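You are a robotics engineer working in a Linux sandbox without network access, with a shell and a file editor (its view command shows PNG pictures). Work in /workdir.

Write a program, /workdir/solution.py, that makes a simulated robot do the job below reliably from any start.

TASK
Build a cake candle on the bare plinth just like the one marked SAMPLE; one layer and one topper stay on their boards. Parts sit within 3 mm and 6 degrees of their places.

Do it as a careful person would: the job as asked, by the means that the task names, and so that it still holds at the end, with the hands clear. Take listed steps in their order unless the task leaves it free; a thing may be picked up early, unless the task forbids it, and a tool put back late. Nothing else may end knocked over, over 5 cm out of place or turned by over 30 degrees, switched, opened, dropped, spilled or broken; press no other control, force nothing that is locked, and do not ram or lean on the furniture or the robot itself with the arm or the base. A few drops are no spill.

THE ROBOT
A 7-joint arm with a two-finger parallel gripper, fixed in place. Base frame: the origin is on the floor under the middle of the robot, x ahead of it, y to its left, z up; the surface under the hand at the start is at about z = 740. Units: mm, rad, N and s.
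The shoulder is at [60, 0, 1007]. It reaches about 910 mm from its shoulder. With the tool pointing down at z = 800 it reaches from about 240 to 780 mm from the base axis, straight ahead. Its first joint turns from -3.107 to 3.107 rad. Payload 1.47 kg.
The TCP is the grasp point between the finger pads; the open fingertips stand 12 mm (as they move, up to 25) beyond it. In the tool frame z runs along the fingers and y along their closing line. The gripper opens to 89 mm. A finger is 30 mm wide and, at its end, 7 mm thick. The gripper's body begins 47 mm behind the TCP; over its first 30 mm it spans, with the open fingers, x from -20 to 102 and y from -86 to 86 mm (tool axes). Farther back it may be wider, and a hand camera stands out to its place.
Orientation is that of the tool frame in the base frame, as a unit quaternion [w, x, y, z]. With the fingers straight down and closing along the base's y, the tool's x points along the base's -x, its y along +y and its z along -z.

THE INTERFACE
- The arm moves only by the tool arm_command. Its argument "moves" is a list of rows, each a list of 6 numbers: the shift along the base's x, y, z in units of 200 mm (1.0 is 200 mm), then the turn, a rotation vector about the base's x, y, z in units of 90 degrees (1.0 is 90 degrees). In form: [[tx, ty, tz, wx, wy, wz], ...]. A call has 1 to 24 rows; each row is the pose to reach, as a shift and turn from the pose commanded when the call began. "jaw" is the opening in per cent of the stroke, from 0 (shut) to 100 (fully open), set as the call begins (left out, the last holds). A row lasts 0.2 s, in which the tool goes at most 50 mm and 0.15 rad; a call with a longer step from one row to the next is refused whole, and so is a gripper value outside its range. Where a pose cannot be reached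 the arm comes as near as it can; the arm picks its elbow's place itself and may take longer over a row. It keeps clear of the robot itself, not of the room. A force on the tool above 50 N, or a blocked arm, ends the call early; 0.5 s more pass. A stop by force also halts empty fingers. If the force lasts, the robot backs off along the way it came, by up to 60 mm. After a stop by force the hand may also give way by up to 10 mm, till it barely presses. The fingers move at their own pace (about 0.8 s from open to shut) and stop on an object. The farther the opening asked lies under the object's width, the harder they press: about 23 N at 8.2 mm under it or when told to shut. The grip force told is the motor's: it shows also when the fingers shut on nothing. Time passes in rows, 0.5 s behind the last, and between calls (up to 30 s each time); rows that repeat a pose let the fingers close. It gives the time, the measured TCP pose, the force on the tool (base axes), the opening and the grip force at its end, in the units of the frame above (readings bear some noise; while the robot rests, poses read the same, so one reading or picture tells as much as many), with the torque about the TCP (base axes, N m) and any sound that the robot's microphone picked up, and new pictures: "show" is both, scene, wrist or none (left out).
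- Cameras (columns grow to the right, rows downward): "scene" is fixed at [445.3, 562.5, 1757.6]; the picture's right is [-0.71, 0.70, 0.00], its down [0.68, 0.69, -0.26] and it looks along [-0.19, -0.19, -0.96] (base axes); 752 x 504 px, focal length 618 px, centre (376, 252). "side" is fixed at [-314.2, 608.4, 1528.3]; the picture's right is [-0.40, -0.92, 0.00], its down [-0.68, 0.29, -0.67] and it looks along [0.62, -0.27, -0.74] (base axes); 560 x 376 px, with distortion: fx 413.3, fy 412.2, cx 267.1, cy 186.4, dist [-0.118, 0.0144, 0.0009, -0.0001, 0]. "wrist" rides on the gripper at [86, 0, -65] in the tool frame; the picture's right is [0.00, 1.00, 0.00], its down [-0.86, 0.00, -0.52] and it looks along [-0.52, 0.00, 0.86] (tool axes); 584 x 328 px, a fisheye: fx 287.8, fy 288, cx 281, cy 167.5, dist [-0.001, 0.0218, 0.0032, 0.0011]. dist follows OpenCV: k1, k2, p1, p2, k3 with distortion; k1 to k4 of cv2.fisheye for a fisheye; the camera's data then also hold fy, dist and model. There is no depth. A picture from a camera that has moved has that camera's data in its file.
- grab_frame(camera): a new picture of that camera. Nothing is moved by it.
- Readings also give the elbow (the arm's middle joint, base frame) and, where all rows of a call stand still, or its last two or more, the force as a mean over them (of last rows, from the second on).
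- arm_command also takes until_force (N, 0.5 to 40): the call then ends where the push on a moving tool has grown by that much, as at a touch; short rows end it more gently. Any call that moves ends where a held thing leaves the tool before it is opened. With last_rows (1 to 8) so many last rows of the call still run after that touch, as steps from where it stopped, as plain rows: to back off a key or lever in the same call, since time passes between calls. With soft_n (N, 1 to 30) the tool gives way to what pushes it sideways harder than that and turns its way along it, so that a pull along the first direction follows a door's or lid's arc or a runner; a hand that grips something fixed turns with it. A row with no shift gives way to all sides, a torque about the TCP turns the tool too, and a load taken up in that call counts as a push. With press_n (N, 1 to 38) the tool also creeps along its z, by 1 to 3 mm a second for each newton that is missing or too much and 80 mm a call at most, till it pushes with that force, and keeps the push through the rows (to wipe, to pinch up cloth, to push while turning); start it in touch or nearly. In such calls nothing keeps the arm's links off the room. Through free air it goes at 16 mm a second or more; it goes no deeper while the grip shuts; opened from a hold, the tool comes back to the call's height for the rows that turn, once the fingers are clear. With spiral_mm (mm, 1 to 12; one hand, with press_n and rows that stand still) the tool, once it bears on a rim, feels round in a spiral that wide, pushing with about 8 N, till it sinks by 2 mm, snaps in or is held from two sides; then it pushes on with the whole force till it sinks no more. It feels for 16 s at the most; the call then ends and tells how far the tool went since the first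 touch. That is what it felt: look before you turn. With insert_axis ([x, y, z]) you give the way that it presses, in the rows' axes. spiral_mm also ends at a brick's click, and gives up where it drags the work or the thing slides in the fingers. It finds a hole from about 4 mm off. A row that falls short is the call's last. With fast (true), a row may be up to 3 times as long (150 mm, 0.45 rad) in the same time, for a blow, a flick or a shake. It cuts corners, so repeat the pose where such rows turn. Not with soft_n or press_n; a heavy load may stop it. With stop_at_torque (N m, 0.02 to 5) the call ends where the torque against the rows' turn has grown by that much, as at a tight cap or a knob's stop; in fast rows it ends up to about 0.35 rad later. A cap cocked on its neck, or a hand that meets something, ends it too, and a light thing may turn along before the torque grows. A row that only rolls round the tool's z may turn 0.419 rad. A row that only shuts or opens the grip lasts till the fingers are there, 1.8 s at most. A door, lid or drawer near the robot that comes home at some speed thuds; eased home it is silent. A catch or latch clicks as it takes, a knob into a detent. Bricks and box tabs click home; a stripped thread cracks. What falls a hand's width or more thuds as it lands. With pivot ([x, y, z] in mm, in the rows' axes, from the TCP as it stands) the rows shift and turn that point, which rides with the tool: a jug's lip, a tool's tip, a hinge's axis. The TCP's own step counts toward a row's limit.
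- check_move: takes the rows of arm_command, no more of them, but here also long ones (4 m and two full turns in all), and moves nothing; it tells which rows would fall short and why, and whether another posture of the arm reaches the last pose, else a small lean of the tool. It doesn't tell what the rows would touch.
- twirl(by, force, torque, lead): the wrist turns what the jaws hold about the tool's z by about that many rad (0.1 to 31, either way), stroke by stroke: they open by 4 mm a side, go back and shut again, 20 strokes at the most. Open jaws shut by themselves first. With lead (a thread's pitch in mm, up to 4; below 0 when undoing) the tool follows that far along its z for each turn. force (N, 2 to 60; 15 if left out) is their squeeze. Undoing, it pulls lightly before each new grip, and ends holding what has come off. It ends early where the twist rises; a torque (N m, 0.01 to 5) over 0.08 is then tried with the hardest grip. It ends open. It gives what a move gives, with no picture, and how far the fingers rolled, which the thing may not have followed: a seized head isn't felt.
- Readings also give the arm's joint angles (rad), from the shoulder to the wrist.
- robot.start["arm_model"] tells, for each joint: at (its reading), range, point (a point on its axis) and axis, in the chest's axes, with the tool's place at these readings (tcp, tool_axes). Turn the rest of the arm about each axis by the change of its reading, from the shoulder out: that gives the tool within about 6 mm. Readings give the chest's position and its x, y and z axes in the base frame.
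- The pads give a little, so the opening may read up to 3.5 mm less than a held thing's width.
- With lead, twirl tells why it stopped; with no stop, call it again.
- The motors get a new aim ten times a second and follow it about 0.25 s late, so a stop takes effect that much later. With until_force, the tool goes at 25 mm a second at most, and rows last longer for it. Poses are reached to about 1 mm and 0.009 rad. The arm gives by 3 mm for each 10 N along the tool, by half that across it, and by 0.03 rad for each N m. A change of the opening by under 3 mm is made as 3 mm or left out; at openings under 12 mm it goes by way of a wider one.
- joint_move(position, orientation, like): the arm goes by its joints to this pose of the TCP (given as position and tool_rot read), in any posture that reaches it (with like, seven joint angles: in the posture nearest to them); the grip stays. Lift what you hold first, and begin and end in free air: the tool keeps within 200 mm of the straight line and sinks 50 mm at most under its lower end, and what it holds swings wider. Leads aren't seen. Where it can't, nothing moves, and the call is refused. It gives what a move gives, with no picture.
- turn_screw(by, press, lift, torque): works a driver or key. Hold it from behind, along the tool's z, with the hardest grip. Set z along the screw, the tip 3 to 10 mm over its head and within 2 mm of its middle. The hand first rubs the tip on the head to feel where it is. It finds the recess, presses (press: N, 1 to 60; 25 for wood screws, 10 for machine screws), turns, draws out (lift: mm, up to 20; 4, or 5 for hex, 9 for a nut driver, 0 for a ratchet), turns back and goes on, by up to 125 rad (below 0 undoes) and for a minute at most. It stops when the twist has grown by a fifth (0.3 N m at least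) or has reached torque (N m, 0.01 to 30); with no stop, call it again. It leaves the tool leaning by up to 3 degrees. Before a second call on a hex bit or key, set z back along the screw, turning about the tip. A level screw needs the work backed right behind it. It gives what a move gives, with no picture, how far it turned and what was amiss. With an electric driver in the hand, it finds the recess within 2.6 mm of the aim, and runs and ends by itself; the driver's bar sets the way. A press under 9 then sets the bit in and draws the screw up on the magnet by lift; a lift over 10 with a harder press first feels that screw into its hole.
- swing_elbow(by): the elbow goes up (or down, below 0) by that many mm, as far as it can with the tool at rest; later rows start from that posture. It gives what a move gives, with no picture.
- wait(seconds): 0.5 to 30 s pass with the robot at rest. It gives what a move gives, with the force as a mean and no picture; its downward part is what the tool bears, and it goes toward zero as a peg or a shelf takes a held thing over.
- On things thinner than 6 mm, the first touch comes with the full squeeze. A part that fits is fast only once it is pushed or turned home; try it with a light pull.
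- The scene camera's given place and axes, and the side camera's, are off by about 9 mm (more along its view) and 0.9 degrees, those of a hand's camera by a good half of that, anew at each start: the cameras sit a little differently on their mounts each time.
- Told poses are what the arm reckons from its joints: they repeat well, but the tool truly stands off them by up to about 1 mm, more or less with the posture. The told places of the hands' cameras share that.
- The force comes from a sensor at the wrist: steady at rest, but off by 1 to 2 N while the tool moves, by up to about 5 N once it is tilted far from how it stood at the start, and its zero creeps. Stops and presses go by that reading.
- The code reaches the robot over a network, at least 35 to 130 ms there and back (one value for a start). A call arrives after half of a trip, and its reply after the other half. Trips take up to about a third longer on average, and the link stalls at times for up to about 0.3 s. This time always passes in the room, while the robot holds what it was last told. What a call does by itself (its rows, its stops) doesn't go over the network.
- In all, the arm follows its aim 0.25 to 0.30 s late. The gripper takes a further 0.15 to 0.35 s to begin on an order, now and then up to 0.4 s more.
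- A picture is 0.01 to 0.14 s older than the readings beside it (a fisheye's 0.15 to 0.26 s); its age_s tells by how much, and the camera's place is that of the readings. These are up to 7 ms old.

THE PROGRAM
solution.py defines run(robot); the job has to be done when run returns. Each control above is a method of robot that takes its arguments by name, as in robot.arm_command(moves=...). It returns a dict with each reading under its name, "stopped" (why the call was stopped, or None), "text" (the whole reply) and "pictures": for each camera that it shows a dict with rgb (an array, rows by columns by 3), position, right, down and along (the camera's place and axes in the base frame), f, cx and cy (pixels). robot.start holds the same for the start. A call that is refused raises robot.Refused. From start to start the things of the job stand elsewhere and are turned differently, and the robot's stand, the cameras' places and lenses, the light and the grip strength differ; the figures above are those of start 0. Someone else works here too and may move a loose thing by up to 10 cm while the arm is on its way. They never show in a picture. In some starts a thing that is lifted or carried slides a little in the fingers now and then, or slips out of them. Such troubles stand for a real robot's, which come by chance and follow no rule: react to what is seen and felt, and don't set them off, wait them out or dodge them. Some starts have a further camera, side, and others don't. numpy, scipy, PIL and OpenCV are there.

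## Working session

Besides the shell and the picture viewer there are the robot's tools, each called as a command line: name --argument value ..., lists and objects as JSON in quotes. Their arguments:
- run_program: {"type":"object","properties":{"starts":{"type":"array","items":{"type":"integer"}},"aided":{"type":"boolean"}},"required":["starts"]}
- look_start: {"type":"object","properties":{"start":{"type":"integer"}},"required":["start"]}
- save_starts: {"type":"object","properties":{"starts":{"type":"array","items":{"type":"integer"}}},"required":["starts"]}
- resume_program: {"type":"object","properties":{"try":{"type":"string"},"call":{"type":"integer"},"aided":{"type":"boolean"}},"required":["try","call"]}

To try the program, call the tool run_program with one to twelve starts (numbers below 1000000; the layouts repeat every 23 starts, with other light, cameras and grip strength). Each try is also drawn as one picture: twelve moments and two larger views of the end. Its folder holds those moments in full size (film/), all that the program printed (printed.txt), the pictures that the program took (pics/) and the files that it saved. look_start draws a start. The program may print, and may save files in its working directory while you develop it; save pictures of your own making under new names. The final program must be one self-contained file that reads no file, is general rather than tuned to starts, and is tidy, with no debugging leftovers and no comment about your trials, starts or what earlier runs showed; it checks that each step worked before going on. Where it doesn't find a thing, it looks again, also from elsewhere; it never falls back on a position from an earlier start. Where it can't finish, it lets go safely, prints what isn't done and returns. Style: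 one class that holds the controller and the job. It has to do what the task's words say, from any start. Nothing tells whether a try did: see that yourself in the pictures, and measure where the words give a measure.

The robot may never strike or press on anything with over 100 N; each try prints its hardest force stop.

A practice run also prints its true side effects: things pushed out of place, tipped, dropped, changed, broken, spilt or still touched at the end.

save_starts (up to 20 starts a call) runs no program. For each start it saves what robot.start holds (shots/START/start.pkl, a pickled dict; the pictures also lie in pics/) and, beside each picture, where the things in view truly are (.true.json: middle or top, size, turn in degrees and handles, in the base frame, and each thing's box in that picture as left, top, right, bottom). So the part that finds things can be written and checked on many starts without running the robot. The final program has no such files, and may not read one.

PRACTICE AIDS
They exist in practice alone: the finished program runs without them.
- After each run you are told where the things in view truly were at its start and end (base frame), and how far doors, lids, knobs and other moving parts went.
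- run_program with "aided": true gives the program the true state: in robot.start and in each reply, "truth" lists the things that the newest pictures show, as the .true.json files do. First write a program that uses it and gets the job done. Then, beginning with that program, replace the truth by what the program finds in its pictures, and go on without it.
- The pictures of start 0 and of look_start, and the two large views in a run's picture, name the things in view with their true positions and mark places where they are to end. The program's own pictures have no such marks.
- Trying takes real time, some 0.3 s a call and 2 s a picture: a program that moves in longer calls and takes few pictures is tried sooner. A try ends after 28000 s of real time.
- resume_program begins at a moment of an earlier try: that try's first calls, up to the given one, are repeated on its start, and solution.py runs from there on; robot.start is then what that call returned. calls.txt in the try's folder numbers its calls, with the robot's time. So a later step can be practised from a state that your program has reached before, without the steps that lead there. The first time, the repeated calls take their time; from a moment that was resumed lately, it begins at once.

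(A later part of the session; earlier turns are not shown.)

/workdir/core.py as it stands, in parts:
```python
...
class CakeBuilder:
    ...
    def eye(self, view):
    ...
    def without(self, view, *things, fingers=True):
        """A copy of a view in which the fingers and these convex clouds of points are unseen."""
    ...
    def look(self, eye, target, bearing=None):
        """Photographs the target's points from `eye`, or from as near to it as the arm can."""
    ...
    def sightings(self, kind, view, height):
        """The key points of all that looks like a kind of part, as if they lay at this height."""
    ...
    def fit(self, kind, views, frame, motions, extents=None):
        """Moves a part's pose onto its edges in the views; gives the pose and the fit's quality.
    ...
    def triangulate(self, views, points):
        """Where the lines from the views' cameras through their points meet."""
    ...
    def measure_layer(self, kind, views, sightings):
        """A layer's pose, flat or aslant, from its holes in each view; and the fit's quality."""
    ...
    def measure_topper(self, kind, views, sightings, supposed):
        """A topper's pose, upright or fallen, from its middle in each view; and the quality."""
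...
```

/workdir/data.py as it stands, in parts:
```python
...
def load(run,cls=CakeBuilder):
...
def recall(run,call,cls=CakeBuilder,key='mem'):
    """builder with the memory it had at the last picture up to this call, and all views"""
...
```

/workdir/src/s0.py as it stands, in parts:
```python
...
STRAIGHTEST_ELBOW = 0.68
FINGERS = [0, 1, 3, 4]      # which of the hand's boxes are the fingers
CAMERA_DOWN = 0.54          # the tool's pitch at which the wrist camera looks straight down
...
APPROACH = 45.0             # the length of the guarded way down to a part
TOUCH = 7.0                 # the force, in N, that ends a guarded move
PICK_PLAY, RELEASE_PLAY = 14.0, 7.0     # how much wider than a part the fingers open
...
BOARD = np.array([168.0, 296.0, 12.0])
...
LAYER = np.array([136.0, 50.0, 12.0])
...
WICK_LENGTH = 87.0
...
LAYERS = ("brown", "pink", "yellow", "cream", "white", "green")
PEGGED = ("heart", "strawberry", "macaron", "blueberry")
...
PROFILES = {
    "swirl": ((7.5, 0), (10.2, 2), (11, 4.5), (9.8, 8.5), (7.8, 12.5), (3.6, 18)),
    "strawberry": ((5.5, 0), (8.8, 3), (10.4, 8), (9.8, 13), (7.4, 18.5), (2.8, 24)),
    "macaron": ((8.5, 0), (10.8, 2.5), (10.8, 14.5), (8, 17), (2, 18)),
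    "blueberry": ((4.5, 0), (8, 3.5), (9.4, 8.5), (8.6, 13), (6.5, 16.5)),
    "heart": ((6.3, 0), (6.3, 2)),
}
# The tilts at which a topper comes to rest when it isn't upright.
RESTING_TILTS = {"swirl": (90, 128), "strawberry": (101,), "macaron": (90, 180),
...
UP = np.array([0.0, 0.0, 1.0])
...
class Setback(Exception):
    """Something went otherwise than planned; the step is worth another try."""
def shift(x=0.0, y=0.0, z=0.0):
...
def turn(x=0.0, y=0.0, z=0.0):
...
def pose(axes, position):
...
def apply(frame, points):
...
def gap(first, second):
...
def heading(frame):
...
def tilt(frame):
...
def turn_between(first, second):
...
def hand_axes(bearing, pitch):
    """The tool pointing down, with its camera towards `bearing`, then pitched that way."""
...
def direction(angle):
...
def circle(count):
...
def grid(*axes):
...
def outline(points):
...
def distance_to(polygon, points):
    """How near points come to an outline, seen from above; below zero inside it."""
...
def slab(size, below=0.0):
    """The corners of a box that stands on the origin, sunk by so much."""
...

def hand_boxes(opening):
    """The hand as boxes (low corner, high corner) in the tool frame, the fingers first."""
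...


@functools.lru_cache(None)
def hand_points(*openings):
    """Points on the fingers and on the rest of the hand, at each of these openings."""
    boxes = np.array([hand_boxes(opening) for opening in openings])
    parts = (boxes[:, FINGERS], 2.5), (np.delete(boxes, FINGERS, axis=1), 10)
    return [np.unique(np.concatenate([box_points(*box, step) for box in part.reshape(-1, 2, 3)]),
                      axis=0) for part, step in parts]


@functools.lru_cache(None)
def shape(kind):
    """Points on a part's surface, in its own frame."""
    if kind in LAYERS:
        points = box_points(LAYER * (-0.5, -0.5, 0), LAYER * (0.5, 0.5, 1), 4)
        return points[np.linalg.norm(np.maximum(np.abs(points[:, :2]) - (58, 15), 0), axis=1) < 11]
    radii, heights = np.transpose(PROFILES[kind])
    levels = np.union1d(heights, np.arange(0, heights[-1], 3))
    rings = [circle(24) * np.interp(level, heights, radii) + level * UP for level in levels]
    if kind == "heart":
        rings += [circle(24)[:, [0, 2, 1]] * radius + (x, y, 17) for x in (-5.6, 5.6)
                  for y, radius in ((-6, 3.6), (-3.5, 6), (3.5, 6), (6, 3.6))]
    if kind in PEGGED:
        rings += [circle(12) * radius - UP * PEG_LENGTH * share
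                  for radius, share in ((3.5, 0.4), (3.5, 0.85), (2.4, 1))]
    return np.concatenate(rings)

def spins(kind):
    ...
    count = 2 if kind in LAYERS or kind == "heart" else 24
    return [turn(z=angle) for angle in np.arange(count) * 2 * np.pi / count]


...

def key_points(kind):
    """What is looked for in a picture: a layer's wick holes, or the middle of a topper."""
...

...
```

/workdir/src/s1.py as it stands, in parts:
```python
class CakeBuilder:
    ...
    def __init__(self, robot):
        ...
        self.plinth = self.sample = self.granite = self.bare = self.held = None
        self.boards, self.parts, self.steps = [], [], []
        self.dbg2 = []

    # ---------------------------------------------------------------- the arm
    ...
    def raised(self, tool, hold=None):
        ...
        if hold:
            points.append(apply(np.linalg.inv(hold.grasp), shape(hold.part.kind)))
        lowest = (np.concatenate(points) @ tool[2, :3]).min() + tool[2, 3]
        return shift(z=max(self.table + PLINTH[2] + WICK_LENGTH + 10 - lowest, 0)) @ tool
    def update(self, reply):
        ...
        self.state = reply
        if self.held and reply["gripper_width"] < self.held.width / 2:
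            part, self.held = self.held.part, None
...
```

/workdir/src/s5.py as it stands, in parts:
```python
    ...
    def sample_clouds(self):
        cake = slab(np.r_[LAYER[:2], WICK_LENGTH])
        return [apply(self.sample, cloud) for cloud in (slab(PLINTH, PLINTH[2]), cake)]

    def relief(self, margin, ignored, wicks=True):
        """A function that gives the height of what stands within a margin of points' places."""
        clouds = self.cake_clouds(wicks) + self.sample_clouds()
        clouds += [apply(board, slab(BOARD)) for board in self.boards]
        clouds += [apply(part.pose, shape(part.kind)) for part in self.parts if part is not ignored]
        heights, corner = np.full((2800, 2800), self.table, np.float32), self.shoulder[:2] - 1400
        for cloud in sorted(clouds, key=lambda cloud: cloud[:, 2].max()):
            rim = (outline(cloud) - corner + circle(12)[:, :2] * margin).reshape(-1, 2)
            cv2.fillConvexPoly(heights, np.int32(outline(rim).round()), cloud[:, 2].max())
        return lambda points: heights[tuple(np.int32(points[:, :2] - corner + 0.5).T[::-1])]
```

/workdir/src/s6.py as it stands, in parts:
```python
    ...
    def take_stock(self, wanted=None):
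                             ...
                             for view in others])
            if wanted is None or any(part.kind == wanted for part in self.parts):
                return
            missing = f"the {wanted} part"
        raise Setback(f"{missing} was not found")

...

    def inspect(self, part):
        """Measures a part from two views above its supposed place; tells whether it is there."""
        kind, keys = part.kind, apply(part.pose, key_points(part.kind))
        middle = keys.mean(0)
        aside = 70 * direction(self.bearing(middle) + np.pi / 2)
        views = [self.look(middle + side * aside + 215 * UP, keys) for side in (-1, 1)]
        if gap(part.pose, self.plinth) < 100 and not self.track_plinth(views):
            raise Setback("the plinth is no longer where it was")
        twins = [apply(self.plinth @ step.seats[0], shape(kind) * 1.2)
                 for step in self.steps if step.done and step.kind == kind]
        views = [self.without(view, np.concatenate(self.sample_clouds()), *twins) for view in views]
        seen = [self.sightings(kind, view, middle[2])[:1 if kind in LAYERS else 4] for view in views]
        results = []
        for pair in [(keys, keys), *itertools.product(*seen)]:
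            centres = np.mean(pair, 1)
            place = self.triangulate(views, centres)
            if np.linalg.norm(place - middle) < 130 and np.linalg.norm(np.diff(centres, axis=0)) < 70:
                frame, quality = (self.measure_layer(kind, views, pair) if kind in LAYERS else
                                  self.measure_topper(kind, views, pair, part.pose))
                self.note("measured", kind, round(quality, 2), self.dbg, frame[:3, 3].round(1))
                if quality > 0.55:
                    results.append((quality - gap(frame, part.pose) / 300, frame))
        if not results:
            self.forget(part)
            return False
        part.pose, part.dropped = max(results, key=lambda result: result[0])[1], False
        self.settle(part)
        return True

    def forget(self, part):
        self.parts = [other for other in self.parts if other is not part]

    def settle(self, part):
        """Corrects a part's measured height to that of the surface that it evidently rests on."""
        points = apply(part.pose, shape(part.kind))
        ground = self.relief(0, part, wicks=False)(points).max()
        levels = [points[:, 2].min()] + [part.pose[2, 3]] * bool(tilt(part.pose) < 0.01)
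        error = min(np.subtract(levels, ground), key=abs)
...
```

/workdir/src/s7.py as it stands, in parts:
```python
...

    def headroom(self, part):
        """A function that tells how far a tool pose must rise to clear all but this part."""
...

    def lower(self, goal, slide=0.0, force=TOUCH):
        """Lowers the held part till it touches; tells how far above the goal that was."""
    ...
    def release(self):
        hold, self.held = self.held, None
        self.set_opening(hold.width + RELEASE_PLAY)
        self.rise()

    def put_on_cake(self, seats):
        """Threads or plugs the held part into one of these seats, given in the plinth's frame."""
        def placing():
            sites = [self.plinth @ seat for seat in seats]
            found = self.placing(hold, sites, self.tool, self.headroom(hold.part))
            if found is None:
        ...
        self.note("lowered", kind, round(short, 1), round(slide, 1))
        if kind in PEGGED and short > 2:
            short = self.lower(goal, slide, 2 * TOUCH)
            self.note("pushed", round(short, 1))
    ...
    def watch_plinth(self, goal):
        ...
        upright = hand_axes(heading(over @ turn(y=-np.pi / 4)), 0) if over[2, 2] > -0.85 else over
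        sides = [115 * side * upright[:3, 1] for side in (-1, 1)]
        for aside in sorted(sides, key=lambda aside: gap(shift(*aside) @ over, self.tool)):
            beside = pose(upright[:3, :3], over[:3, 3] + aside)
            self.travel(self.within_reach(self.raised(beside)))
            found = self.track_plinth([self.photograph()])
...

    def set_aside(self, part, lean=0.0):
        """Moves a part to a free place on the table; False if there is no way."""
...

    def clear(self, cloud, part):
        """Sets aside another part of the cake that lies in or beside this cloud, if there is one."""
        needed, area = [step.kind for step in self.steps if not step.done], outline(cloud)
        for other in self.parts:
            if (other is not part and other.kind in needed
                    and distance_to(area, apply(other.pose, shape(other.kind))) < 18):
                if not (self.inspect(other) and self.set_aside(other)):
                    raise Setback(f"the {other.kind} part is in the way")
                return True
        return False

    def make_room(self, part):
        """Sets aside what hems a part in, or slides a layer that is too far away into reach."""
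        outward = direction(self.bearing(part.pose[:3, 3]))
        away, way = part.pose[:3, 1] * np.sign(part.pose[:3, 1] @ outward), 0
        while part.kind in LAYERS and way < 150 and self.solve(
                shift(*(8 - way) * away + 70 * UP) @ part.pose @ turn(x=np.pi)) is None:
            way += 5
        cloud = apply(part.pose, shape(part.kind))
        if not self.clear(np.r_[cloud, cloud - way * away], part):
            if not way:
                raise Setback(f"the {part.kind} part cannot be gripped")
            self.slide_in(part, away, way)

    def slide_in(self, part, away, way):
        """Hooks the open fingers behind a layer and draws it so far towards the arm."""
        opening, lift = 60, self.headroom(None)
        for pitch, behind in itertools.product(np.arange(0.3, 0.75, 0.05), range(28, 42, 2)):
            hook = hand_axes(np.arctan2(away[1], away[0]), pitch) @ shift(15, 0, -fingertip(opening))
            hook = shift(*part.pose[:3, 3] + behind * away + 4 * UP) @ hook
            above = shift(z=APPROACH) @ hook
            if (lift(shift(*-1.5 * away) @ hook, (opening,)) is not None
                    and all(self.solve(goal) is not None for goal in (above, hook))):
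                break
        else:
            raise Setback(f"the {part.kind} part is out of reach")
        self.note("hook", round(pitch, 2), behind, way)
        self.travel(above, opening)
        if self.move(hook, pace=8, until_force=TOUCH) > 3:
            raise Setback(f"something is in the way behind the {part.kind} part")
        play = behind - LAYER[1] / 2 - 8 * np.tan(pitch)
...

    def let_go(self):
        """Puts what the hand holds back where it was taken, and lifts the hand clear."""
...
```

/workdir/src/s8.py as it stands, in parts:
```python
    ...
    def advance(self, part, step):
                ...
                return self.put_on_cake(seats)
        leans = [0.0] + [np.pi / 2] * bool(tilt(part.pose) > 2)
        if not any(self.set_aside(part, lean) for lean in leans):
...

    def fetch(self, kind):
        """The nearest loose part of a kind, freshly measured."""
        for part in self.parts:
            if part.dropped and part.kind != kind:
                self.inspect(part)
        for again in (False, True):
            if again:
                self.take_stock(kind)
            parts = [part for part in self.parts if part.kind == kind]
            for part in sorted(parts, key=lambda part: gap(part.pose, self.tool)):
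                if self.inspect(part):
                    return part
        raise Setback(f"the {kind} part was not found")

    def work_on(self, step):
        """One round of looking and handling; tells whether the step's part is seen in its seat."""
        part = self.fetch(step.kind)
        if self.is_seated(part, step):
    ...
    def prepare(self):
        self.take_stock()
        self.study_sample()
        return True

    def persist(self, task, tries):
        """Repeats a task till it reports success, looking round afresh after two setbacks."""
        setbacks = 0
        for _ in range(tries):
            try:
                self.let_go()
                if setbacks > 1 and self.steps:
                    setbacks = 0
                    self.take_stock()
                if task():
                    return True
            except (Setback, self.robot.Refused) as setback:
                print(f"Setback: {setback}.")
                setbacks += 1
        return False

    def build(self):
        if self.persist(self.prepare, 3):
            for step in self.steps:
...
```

```bash
cd /workdir && cp -r src src_v1 && python3 - <<'E'
import re
def sub(f,a,b):
    s=open(f).read(); assert s.count(a)==1,(f,a,s.count(a)); open(f,'w').write(s.replace(a,b))
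def between(f,a,b,new):
    s=open(f).read(); i=s.index(a); j=s.index(b,i) if b else len(s); open(f,'w').write(s[:i]+new+s[j:])
sub('src/s0.py','FINGERS = [0, 1, 3, 4] ','FINGERS = [0, 1, 4, 5] ')
sub('src/s0.py','''    "heart": ((6.3, 0), (6.3, 2)),
''','''    "heart": ((6.3, 0), (6.3, 2)),
    "lump": ((15, 10),),        # what any topper fits into, however it lies
''')
between('src/s0.py','def hand_boxes','@functools','''def backed_off(tool, way):
    """The tool moved upwards, but square to its closing line, so that the pads rub on nothing."""
    up = UP - tool[:3, 1] * tool[2, 1]
    return shift(*way * up / np.linalg.norm(up)) @ tool


def hand_boxes(opening):
    """The hand as boxes (low corner, high corner) in the tool frame, the fingers first."""
    half, tip = opening / 2, fingertip(opening)
    one_side = np.array([[(-15, half, tip - 14), (15, half + 8, tip)],
                         [(-15, half, tip - 36), (15, half + 16, tip - 14)],
                         [(-20, half, -47), (20, half + 30, tip - 36)],
                         [(-10, half, -85), (10, 61 + 0.29 * opening, tip - 50)]])
    other_side = np.sort(one_side * (1, -1, 1), axis=1)
    body = [[(-20, -58, -77), (20, 58, -47)], [(-40, -58, -190), (40, 58, -77)],
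            [(-60, -60, -290), (60, 60, -190)]]
    camera = [[(30, -22, -130), (105, 22, -56)]]
    return np.concatenate([one_side, other_side, body, camera])


''')
sub('src/s0.py','(np.delete(boxes, FINGERS, axis=1), 10)','(np.delete(boxes, FINGERS, axis=1), 8)')
between('src/s0.py','''@functools.lru_cache(None)
def grips''','def key_points','''@functools.lru_cache(None)
def grips(kind):
    """The ways to hold a part, the safest first: its width there, and the tool in its frame."""
    places, pitches, asides = [0], np.arange(-4, 9) * 0.2, (0, -5, 5, -9, 9, -12, 12)
    if kind in LAYERS:
        places, pitches, asides = np.arange(-45, 46, 15), np.arange(-2, 5) * 0.15, [0]
        edge = shift(0, LAYER[1] / 2 - 5, LAYER[2] / 2) @ turn(x=-np.pi / 2)
        faces = [(LAYER[1], shift(z=LAYER[2] / 2))]
        faces += [(LAYER[2], edge @ spin) for spin in spins(kind)]
    elif kind == "heart":
        faces = [(12, shift(z=13)), (23, shift(z=17) @ turn(z=np.pi / 2))]
    else:
        radius, height = max(PROFILES[kind])
        faces = [(2 * radius, shift(z=height))]
    ways = []
    for (rank, (width, face)), along, pitch, aside, depth in itertools.product(
            enumerate(faces), places, pitches, asides, (10, 7.5, 6, 4.5, 3)):
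        pad = min(15 - abs(aside), depth)
        cost = 2 * abs(pitch) + abs(along) / 25 + 6 / pad + abs(aside) / 50 + 1.5 * bool(rank)
        grasp = shift(along) @ face @ hand_axes(0, pitch)
        ways.append((cost, width, grasp @ shift(-aside, 0, depth - fingertip(width))))
    return [way[1:] for way in sorted(ways, key=lambda way: way[0])]


''')
sub('src/s1.py','''            points.append(apply(np.linalg.inv(hold.grasp), shape(hold.part.kind)))
''','''            points.append(apply(np.linalg.inv(hold.grasp), shape(hold.part.kind)))
''')
sub('src/s1.py','reply["gripper_width"] < self.held.width / 2','reply["gripper_width"] < 5')
sub('src/s1.py','''        self.boards, self.parts, self.steps = [], [], []
''','''        self.boards, self.parts, self.steps = [], [], []
        self.setbacks = 0
''')
between('src/s5.py','    def relief(',None,'''    def relief(self, margin, ignored, wicks=True):
        """A function that gives the height of what stands within a margin of points' places."""
        clouds = self.cake_clouds(wicks) + self.sample_clouds()
        clouds += [apply(board, slab(BOARD)) for board in self.boards]
        clouds += [apply(part.pose, shape(part.kind)) for part in self.parts
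                   if not any(part is other for other in ignored)]
        heights, corner = np.full((2800, 2800), self.table, np.float32), self.shoulder[:2] - 1400
        for cloud in sorted(clouds, key=lambda cloud: cloud[:, 2].max()):
            rim = (outline(cloud) - corner + circle(12)[:, :2] * margin).reshape(-1, 2)
            cv2.fillConvexPoly(heights, np.int32(outline(rim).round()), cloud[:, 2].max())
        return lambda points: heights[tuple(np.int32(points[..., :2] - corner + 0.5).T[::-1])].T

''')
sub('src/s5.py','cake = slab(np.r_[LAYER[:2], WICK_LENGTH])','cake = slab(np.r_[LAYER[:2] + 4, WICK_LENGTH])')
sub('src/s6.py','self.relief(0, part, wicks=False)','self.relief(0, [part], wicks=False)')
between('src/s6.py','    def inspect(','    def forget','''    def inspect(self, part):
        """Measures a part from above its supposed place; tells whether it is there."""
        kind, keys = part.kind, apply(part.pose, key_points(part.kind))
        middle = keys.mean(0)
        for angle in self.bearing(middle) + self.setbacks + np.array([np.pi / 2, 0]):
            views = [self.look(middle + side * direction(angle) + 215 * UP, keys)
                     for side in (-70, 70)]
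            if gap(part.pose, self.plinth) < 100 and not self.track_plinth(views):
                raise Setback("the plinth is no longer where it was")
            twins = [apply(self.plinth @ step.seats[0], shape(kind) * 1.2)
                     for step in self.steps if step.done and step.kind == kind]
            views = [self.without(view, np.concatenate(self.sample_clouds()), *twins)
                     for view in views]
            for rise in (0, 35, 65, -35):
                fits = self.measure(part, views, keys + rise * UP)
                if fits:
                    part.pose = max(fits, key=lambda fit: fit[1] - gap(fit[0], part.pose) / 300)[0]
                    part.dropped = False
                    self.settle(part)
                    return True
        self.forget(part)
        return False

    def measure(self, part, views, keys):
        """The good fits of a part in two views, near to where its key points are supposed."""
        kind, middle, fits = part.kind, keys.mean(0), []
        seen = [self.sightings(kind, view, middle[2])[:2 if kind in LAYERS else 4] for view in views]
        for pair in [(keys, keys), *itertools.product(*seen)]:
            centres = np.mean(pair, 1)
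            if (np.linalg.norm(self.triangulate(views, centres) - middle) < 140
                    and np.linalg.norm(np.diff(centres, axis=0)) < 70):
                fits.append(self.measure_layer(kind, views, pair) if kind in LAYERS else
                            self.measure_topper(kind, views, pair, part.pose))
                self.note("measured", kind, round(fits[-1][1], 2), self.dbg, fits[-1][0][:3, 3].round(1))
        return [(frame, quality) for frame, quality in fits if quality > 0.55]

''')
between('src/s7.py','    def headroom','    def lower(','''    def headroom(self, ignored):
        """A function that tells how far a tool pose must rise to clear all but these parts."""
        reliefs = self.relief(1.5, ignored), self.relief(5, ignored)

        def lift(tool, openings, allowed=0.0):
            needed = 0.0
            for points, relief, spare in zip(hand_points(*openings), reliefs, (1.4, 4)):
                points = apply(tool, points)
                needed = max(needed, (relief(points) - points[:, 2]).max() + spare)
                if needed > allowed:
                    return None
            return needed
        return lift

    def holds(self, part, lift, rough=False, count=None):
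        """The ways to take a part up, the safest first; rough ones heed only where a topper is."""
        kind, frame = part.kind, part.pose
        if rough:
            cloud = apply(frame, shape(kind))
            kind, frame = "lump", shift(*np.mean(outline(cloud), (0, 1)), cloud[:, 2].min())
        frames, outward = frame @ spins(kind), hand_axes(self.bearing(frame[:3, 3]), 0)
        for play, (width, grasp) in itertools.product((PICK_PLAY, RELEASE_PLAY), grips(kind)[:count]):
            tools = [tool for tool in frames @ grasp if tool[2, 2] < -0.7 and abs(tool[2, 1]) < 0.6]
            tools.sort(key=lambda tool: turn_between(tool, outward) + 9 * abs(tool[2, 1])
                       + 9 * abs(tool[:3, 1] @ part.pose[:3, 2]))
            for tool in tools:
                above = backed_off(tool, APPROACH)
                if (lift(tool, (width, width + play)) is not None
                        and all(self.solve(way) is not None for way in (above, tool))):
                    yield Record(part=part, width=width, play=play, rough=rough, taken=tool,
                                 above=above, grasp=np.linalg.inv(part.pose) @ tool)
                    break

    def placing(self, hold, sites, start, lift):
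        """The tool pose that leaves the part at one of the sites, and how far it then sinks."""
        threaded = hold.part.kind not in PEGGED and gap(sites[0], self.plinth) < 70
        slide = 3 if not threaded else 24 if hold.part.kind in LAYERS else 15
        goals = [goal for goal in sites @ hold.grasp if goal[2, 2] < 0.1 and abs(goal[2, 1]) < 0.6]
        goals.sort(key=lambda goal: turn_between(goal, start) + gap(goal, start) / 200)
        for goal in goals:
            rise = lift(goal, (hold.width, hold.width + RELEASE_PLAY), slide)
            if rise is not None:
                goal = shift(z=rise) @ goal
                if all(self.solve(way) is not None for way in (goal, self.raised(goal, hold))):
                    return goal, rise
        return None

    def plan(self, part, sites, rough):
        """A hold by which the part can be both taken and left at one of the sites; or None."""
        lift = self.headroom([part])
        holds = self.holds(part, lift, rough) if sites else ()
        return next((hold for hold in holds if self.placing(hold, sites, hold.taken, lift)), None)

    def free_sites(self, part, attitudes):
        """Poses in which the part, in such an attitude and any heading, would rest in the open."""
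        ground, around, wider = (self.relief(margin, [part]) for margin in (0, 22, 90))
        spots = [apply(board, grid(range(-60, 61, 20), range(-120, 121, 20), [0]).reshape(-1, 3))
                 for board in self.boards]
        spots = np.r_[np.concatenate(spots)[:, :2], np.unique((self.bare.data / 20).round() * 20, axis=0)]
        radii = np.linalg.norm(spots - self.shoulder[:2], axis=1)
        spots = spots[(380 < radii) & (radii < 660) & (around(spots) < ground(spots) + 1)
                      & (ground(spots) < self.table + BOARD[2] + 1)]
        costs = np.linalg.norm(spots - part.pose[:2, 3], axis=1)
        costs += 150 * (wider(spots) > self.table + 45)
        points, sites = shape(part.kind), []
        for spot in spots[costs.argsort()]:
            level, outward = ground(spot), direction(self.bearing(spot))
            for attitude, angle in itertools.product(attitudes, np.radians(range(0, 360, 30))):
                site = shift(*spot, level - apply(attitude, points)[:, 2].min()) @ turn(z=angle) @ attitude
                cloud = apply(site, points[::7] * 1.2)
                facing = part.kind in LAYERS or abs(site[2, 2]) > 0.7 or site[:3, 2] @ outward > 0.4
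                known = level > self.table + 1 or self.bare.query(cloud[:, :2])[0].max() < 10
                if facing and known and around(cloud).max() - 1 < level < ground(cloud).min() + 1:
                    sites.append(site)
            if len(sites) > 200:
                break
        return sites

    def way_out(self, part, movable):
        """The shortest free shift after which a layer could be gripped; or None."""
        relief, lift = self.relief(2, [part, *movable]), self.headroom([part, *movable])
        points, table = apply(part.pose, shape(part.kind)[::3]), outline(self.bare.data)
        passable = np.maximum(relief(points), points[:, 2].min() + 3)
        flat = shift(*points.mean(0)[:2]) @ turn(z=heading(part.pose))

        def suits(way):
            ground = relief(apply(shift(*way) @ flat, shape(part.kind)))
            moved = Record(kind=part.kind, pose=shift(*way[:2], ground.max()) @ flat)
            return (np.mean(ground > ground.max() - 1) > 0.8
                    and distance_to(table, [moved.pose[:3, 3]]) < 0
                    and next(self.holds(moved, lift, count=12), None))

        for length, out in itertools.product(range(15, 160, 10), apply(turn(z=heading(flat)), circle(16))):
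            swept = points + np.arange(length, 0, -5)[:, None, None] * out
            if np.all(relief(swept) <= passable) and all(suits(out * (length - s)) for s in (0, 10)):
                return out * length
        return None

    # ---------------------------------------------------------------- handling

    def pick(self, part, sites, rough=False):
        """Takes a part up so that it can be left at one of the sites; False if there is no way."""
        hold = self.plan(part, sites, rough)
        if hold is None:
            return False
        self.note("pick", part.kind, hold.grasp[:3, 3].round(1), round(np.pi - tilt(hold.grasp), 2), "rough" * rough)
        self.travel(hold.above, hold.width + hold.play)
        if not self.still_there(part):
            raise Setback(f"the {part.kind} part has been moved")
        if self.move(hold.taken, pace=8, until_force=TOUCH) > 3:
            raise Setback(f"something is in the way at the {part.kind} part")
        self.set_opening(0)
        if abs(self.state["gripper_width"] - hold.width) > (22 if rough else 4):
            self.set_opening(hold.width + hold.play)
            raise Setback(f"the {part.kind} part was not gripped properly")
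        self.held = hold
        if self.move(hold.above, pace=20, settle=0) > 5:
            raise Setback(f"the {part.kind} part did not come free")
        return True

''')
sub('src/s7.py','''        self.set_opening(hold.width + RELEASE_PLAY)
        self.rise()
''','''        self.set_opening(hold.width + RELEASE_PLAY)
        if abs(self.tool[2, 1]) > 0.1:
            self.move(backed_off(self.tool, 30), pace=15, settle=0)
        self.rise()
''')
sub('src/s7.py','self.headroom(hold.part))','self.headroom([hold.part]))')
sub('src/s7.py','''        if kind in PEGGED and short > 2:
''','''        if short > (2 if kind in PEGGED else 12):
''')
sub('src/s7.py','''        sides = [115 * side * upright[:3, 1] for side in (-1, 1)]
        for aside in sorted(sides, key=lambda aside: gap(shift(*aside) @ over, self.tool)):
            beside = pose(upright[:3, :3], over[:3, 3] + aside)
''','''        sides = [pose(upright[:3, :3], over[:3, 3] + side * upright[:3, 1]) for side in (-115, 115)]
        sample = outline(self.sample_clouds()[0])
        sides.sort(key=lambda side: gap(side, self.tool) + 150 * (distance_to(sample, [side[:3, 3]]) < 50))
        for beside in sides:
''')
between('src/s7.py','    def set_aside','    def clear(','''    def set_aside(self, part):
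        """Moves a part into the open, upright or as near to that as can be; False if it can't."""
        choices = [([np.eye(4)], False)]
        if part.kind in LAYERS:
            choices.append(([turn(x=lean) for lean in (-0.97, 0.97)], False))
        else:
            if tilt(part.pose) > 2:
                choices.append((turn(x=np.pi / 2) @ spins(part.kind), False))
            choices.append(([pose(part.pose[:3, :3], (0, 0, 0))], True))
        for attitudes, rough in choices:
            sites = self.free_sites(part, attitudes)
            if self.pick(part, sites, rough):
                break
        else:
            return False
        goal, slide = self.placing(self.held, sites, self.held.taken, self.headroom([part]))
        self.note("aside", part.kind, goal[:3, 3].round(), round(tilt(goal @ np.linalg.inv(self.held.grasp)), 2))
        self.travel(shift(z=20) @ goal)
        if self.lower(goal, slide) > 8:
            raise Setback(f"something is in the way of the {part.kind} part")
        part.pose = shift(z=-slide) @ goal @ np.linalg.inv(self.held.grasp)
        self.release()
        return True

    def needed(self, but):
        kinds = [step.kind for step in self.steps if not step.done]
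        return [part for part in self.parts if part is not but and part.kind in kinds]

''')
between('src/s7.py','    def clear(','    def let_go','''    def clear(self, cloud, part):
        """Sets aside another part of the cake that lies in or beside this cloud, if there is one."""
        for other in self.needed(part):
            if distance_to(outline(cloud), apply(other.pose, shape(other.kind))) < 18:
                if self.inspect(other) and not self.set_aside(other):
                    self.make_room(other)
                return True
        return False

    def make_room(self, part):
        """Drags a layer that is hemmed in or too far away to where the fingers can take it."""
        cloud = apply(part.pose, shape(part.kind))
        for movable in ([], self.needed(part)):
            way = self.way_out(part, movable) if part.kind in LAYERS else None
            if way is not None:
                break
        if way is not None and not movable:
            self.drag(part, way)
        elif not self.clear(cloud if way is None else np.r_[cloud, cloud + way], part):
            raise Setback(f"the {part.kind} part cannot be gripped")

    def drag(self, part, way):
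        """Presses the spread fingertips lightly on a layer and draws it along."""
        spread, lift = 60, self.headroom([part])
        cloud, steep = apply(part.pose, shape(part.kind)), tilt(part.pose) > 0.7
        touches = []
        for side, back, pitch in itertools.product((-1, 1), (15, 5, -5, 25), np.arange(5) * 0.15):
            bearing = heading(part.pose) + side * np.pi / 2
            corner = cloud.mean(0) - back * direction(bearing)
            under = np.abs((cloud - corner) @ direction(bearing) - 15) < 15
            if under.any() and back < 20 + 10 * steep:
                corner[2] = cloud[under, 2].max()
                tool = shift(*corner) @ hand_axes(bearing, pitch) @ shift(15, 0, -fingertip(spread))
                touches.append((10 * pitch + corner[2] * (-1 if steep else 1) + abs(back - 15) / 20, tool))
        for _, touch in sorted(touches, key=lambda touch: touch[0]):
            way_points = shift(z=APPROACH) @ touch, touch, shift(*way / 2) @ touch, shift(*way) @ touch
            if all(lift(tool, (spread,)) is not None and self.solve(tool) is not None
                   for tool in way_points):
                break
        else:
            raise Setback(f"the {part.kind} part is out of reach")
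        self.note("drag", part.kind, way.round(), round(np.pi - tilt(touch), 2))
        self.travel(way_points[0], spread)
        if not self.still_there(part):
            raise Setback(f"the {part.kind} part has been moved")
        if self.move(shift(z=-4) @ touch, pace=8, until_force=3) > 10:
            raise Setback(f"something is in the way at the {part.kind} part")
        strokes = int(np.linalg.norm(way) / 30) + 1
        for stroke in [np.zeros(3)] + [way / strokes] * strokes:
            self.move(shift(*stroke) @ self.tool, pace=1.5, settle=3, press_n=TOUCH,
                      insert_axis=[0, 0, -1])
        part.pose = shift(*way) @ part.pose
        self.rise()

''')
between('src/s8.py','        leans = [0.0]','    def fetch','''        if not self.set_aside(part):
            self.make_room(part)

''')
between('src/s8.py','    def fetch','    def work_on','''    def fetch(self, kind):
        """The nearest loose part of a kind, freshly measured."""
        for part in self.parts:
            if part.dropped and part.kind != kind:
                self.inspect(part)
        for place in ("as last seen", "anywhere", "on the cake"):
            if place == "anywhere":
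                self.take_stock()
            elif place == "on the cake":
                self.parts.append(Record(kind=kind, pose=shift(z=20) @ self.plinth, dropped=True))
            parts = [part for part in self.parts if part.kind == kind]
            for part in sorted(parts, key=lambda part: gap(part.pose, self.tool)):
                if self.inspect(part):
                    return part
        raise Setback(f"the {kind} part was not found")

''')
between('src/s8.py','    def persist','    def build','''    def persist(self, task, tries):
        """Repeats a task till it reports success; looks round afresh at every second setback."""
        self.setbacks, stale = 0, False
        for _ in range(tries):
            try:
                self.let_go()
                if stale and self.steps:
                    self.take_stock()
                stale = False
                if task():
                    return True
            except (Setback, self.robot.Refused) as setback:
                print(f"Setback: {setback}.")
                self.setbacks += 1
                stale = self.setbacks % 2 == 0
        return False

''')
sub('src/s8.py','self.take_stock()\n            elif','self.take_stock(kind)\n            elif')
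sub('src/s6.py','''            if wanted is None or any(part.kind == wanted for part in self.parts):
                return
            missing = f"the {wanted} part"
''','''            if wide or wanted is None or any(part.kind == wanted for part in self.parts):
                return
''')
sub('src/s0.py','''    return [turn(z=angle) for angle in np.arange(count) * 2 * np.pi / count]''','''    return np.array([turn(z=angle) for angle in np.arange(count) * 2 * np.pi / count])''')
E
python3 build.py && cat > t25.py <<'E'
from data import *
for run,call,kind in (('015_start184',433,'swirl'),('015_start186',323,'strawberry'),('015_start189',360,'macaron')):
    b,V,L=recall(run,call); b.bare=pickle.loads([e for e in L[:call] if 'mem' in e][-1]['mem'])['bare']
    p=[p for p in b.parts if p.kind==kind][0]; p.pose,b.plinth=pickle.load(open(f'runs/{run}/case.pkl','rb'))
    st=[s for s in b.steps if not s.done][0]
    def pick(part,sites,rough=False):
        t=time.time(); h=b.plan(part,sites,rough); print('  plan',len(sites),rough,h is not None,round(time.time()-t,1))
        if h: 
            g,r=b.placing(h,sites,h.taken,b.headroom([part])); print('   ',h.grasp[:3,3],np.pi-tilt(h.grasp),np.pi-tilt(h.taken),g[:3,3],np.pi-tilt(g),r); raise KeyboardInterrupt
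    b.pick=pick; print(run); t=time.time()
    try: b.advance(p,st)
    except KeyboardInterrupt: pass
    except Setback as e: print(e)
    print(time.time()-t)
E
python3 t25.py
```

```text
015_start184
  plan 24 False False 1.3
  plan 204 False False 1.3
  plan 204 True False 1.4
the swirl part cannot be gripped
4.205069065093994
015_start186
  plan 24 False False 0.2
  plan 48 False False 0.2
  plan 204 False False 0.2
  plan 203 True True 0.0
    [ 0.13 16.71  7.14] 1.7627825445142729 0.0 [330.12 398.69 767.44] 1.4901161193847656e-08 0.0
0.9003250598907471
015_start189
  plan 24 False False 0.2
  plan 24 False False 0.2
  plan 204 False False 0.2
  plan 205 True True 0.2
    [ 0.24 16.34  7.14] 1.5707963267948966 0.0 [497.93 174.51 778.23] 0.0 0.0
1.2590539455413818
```

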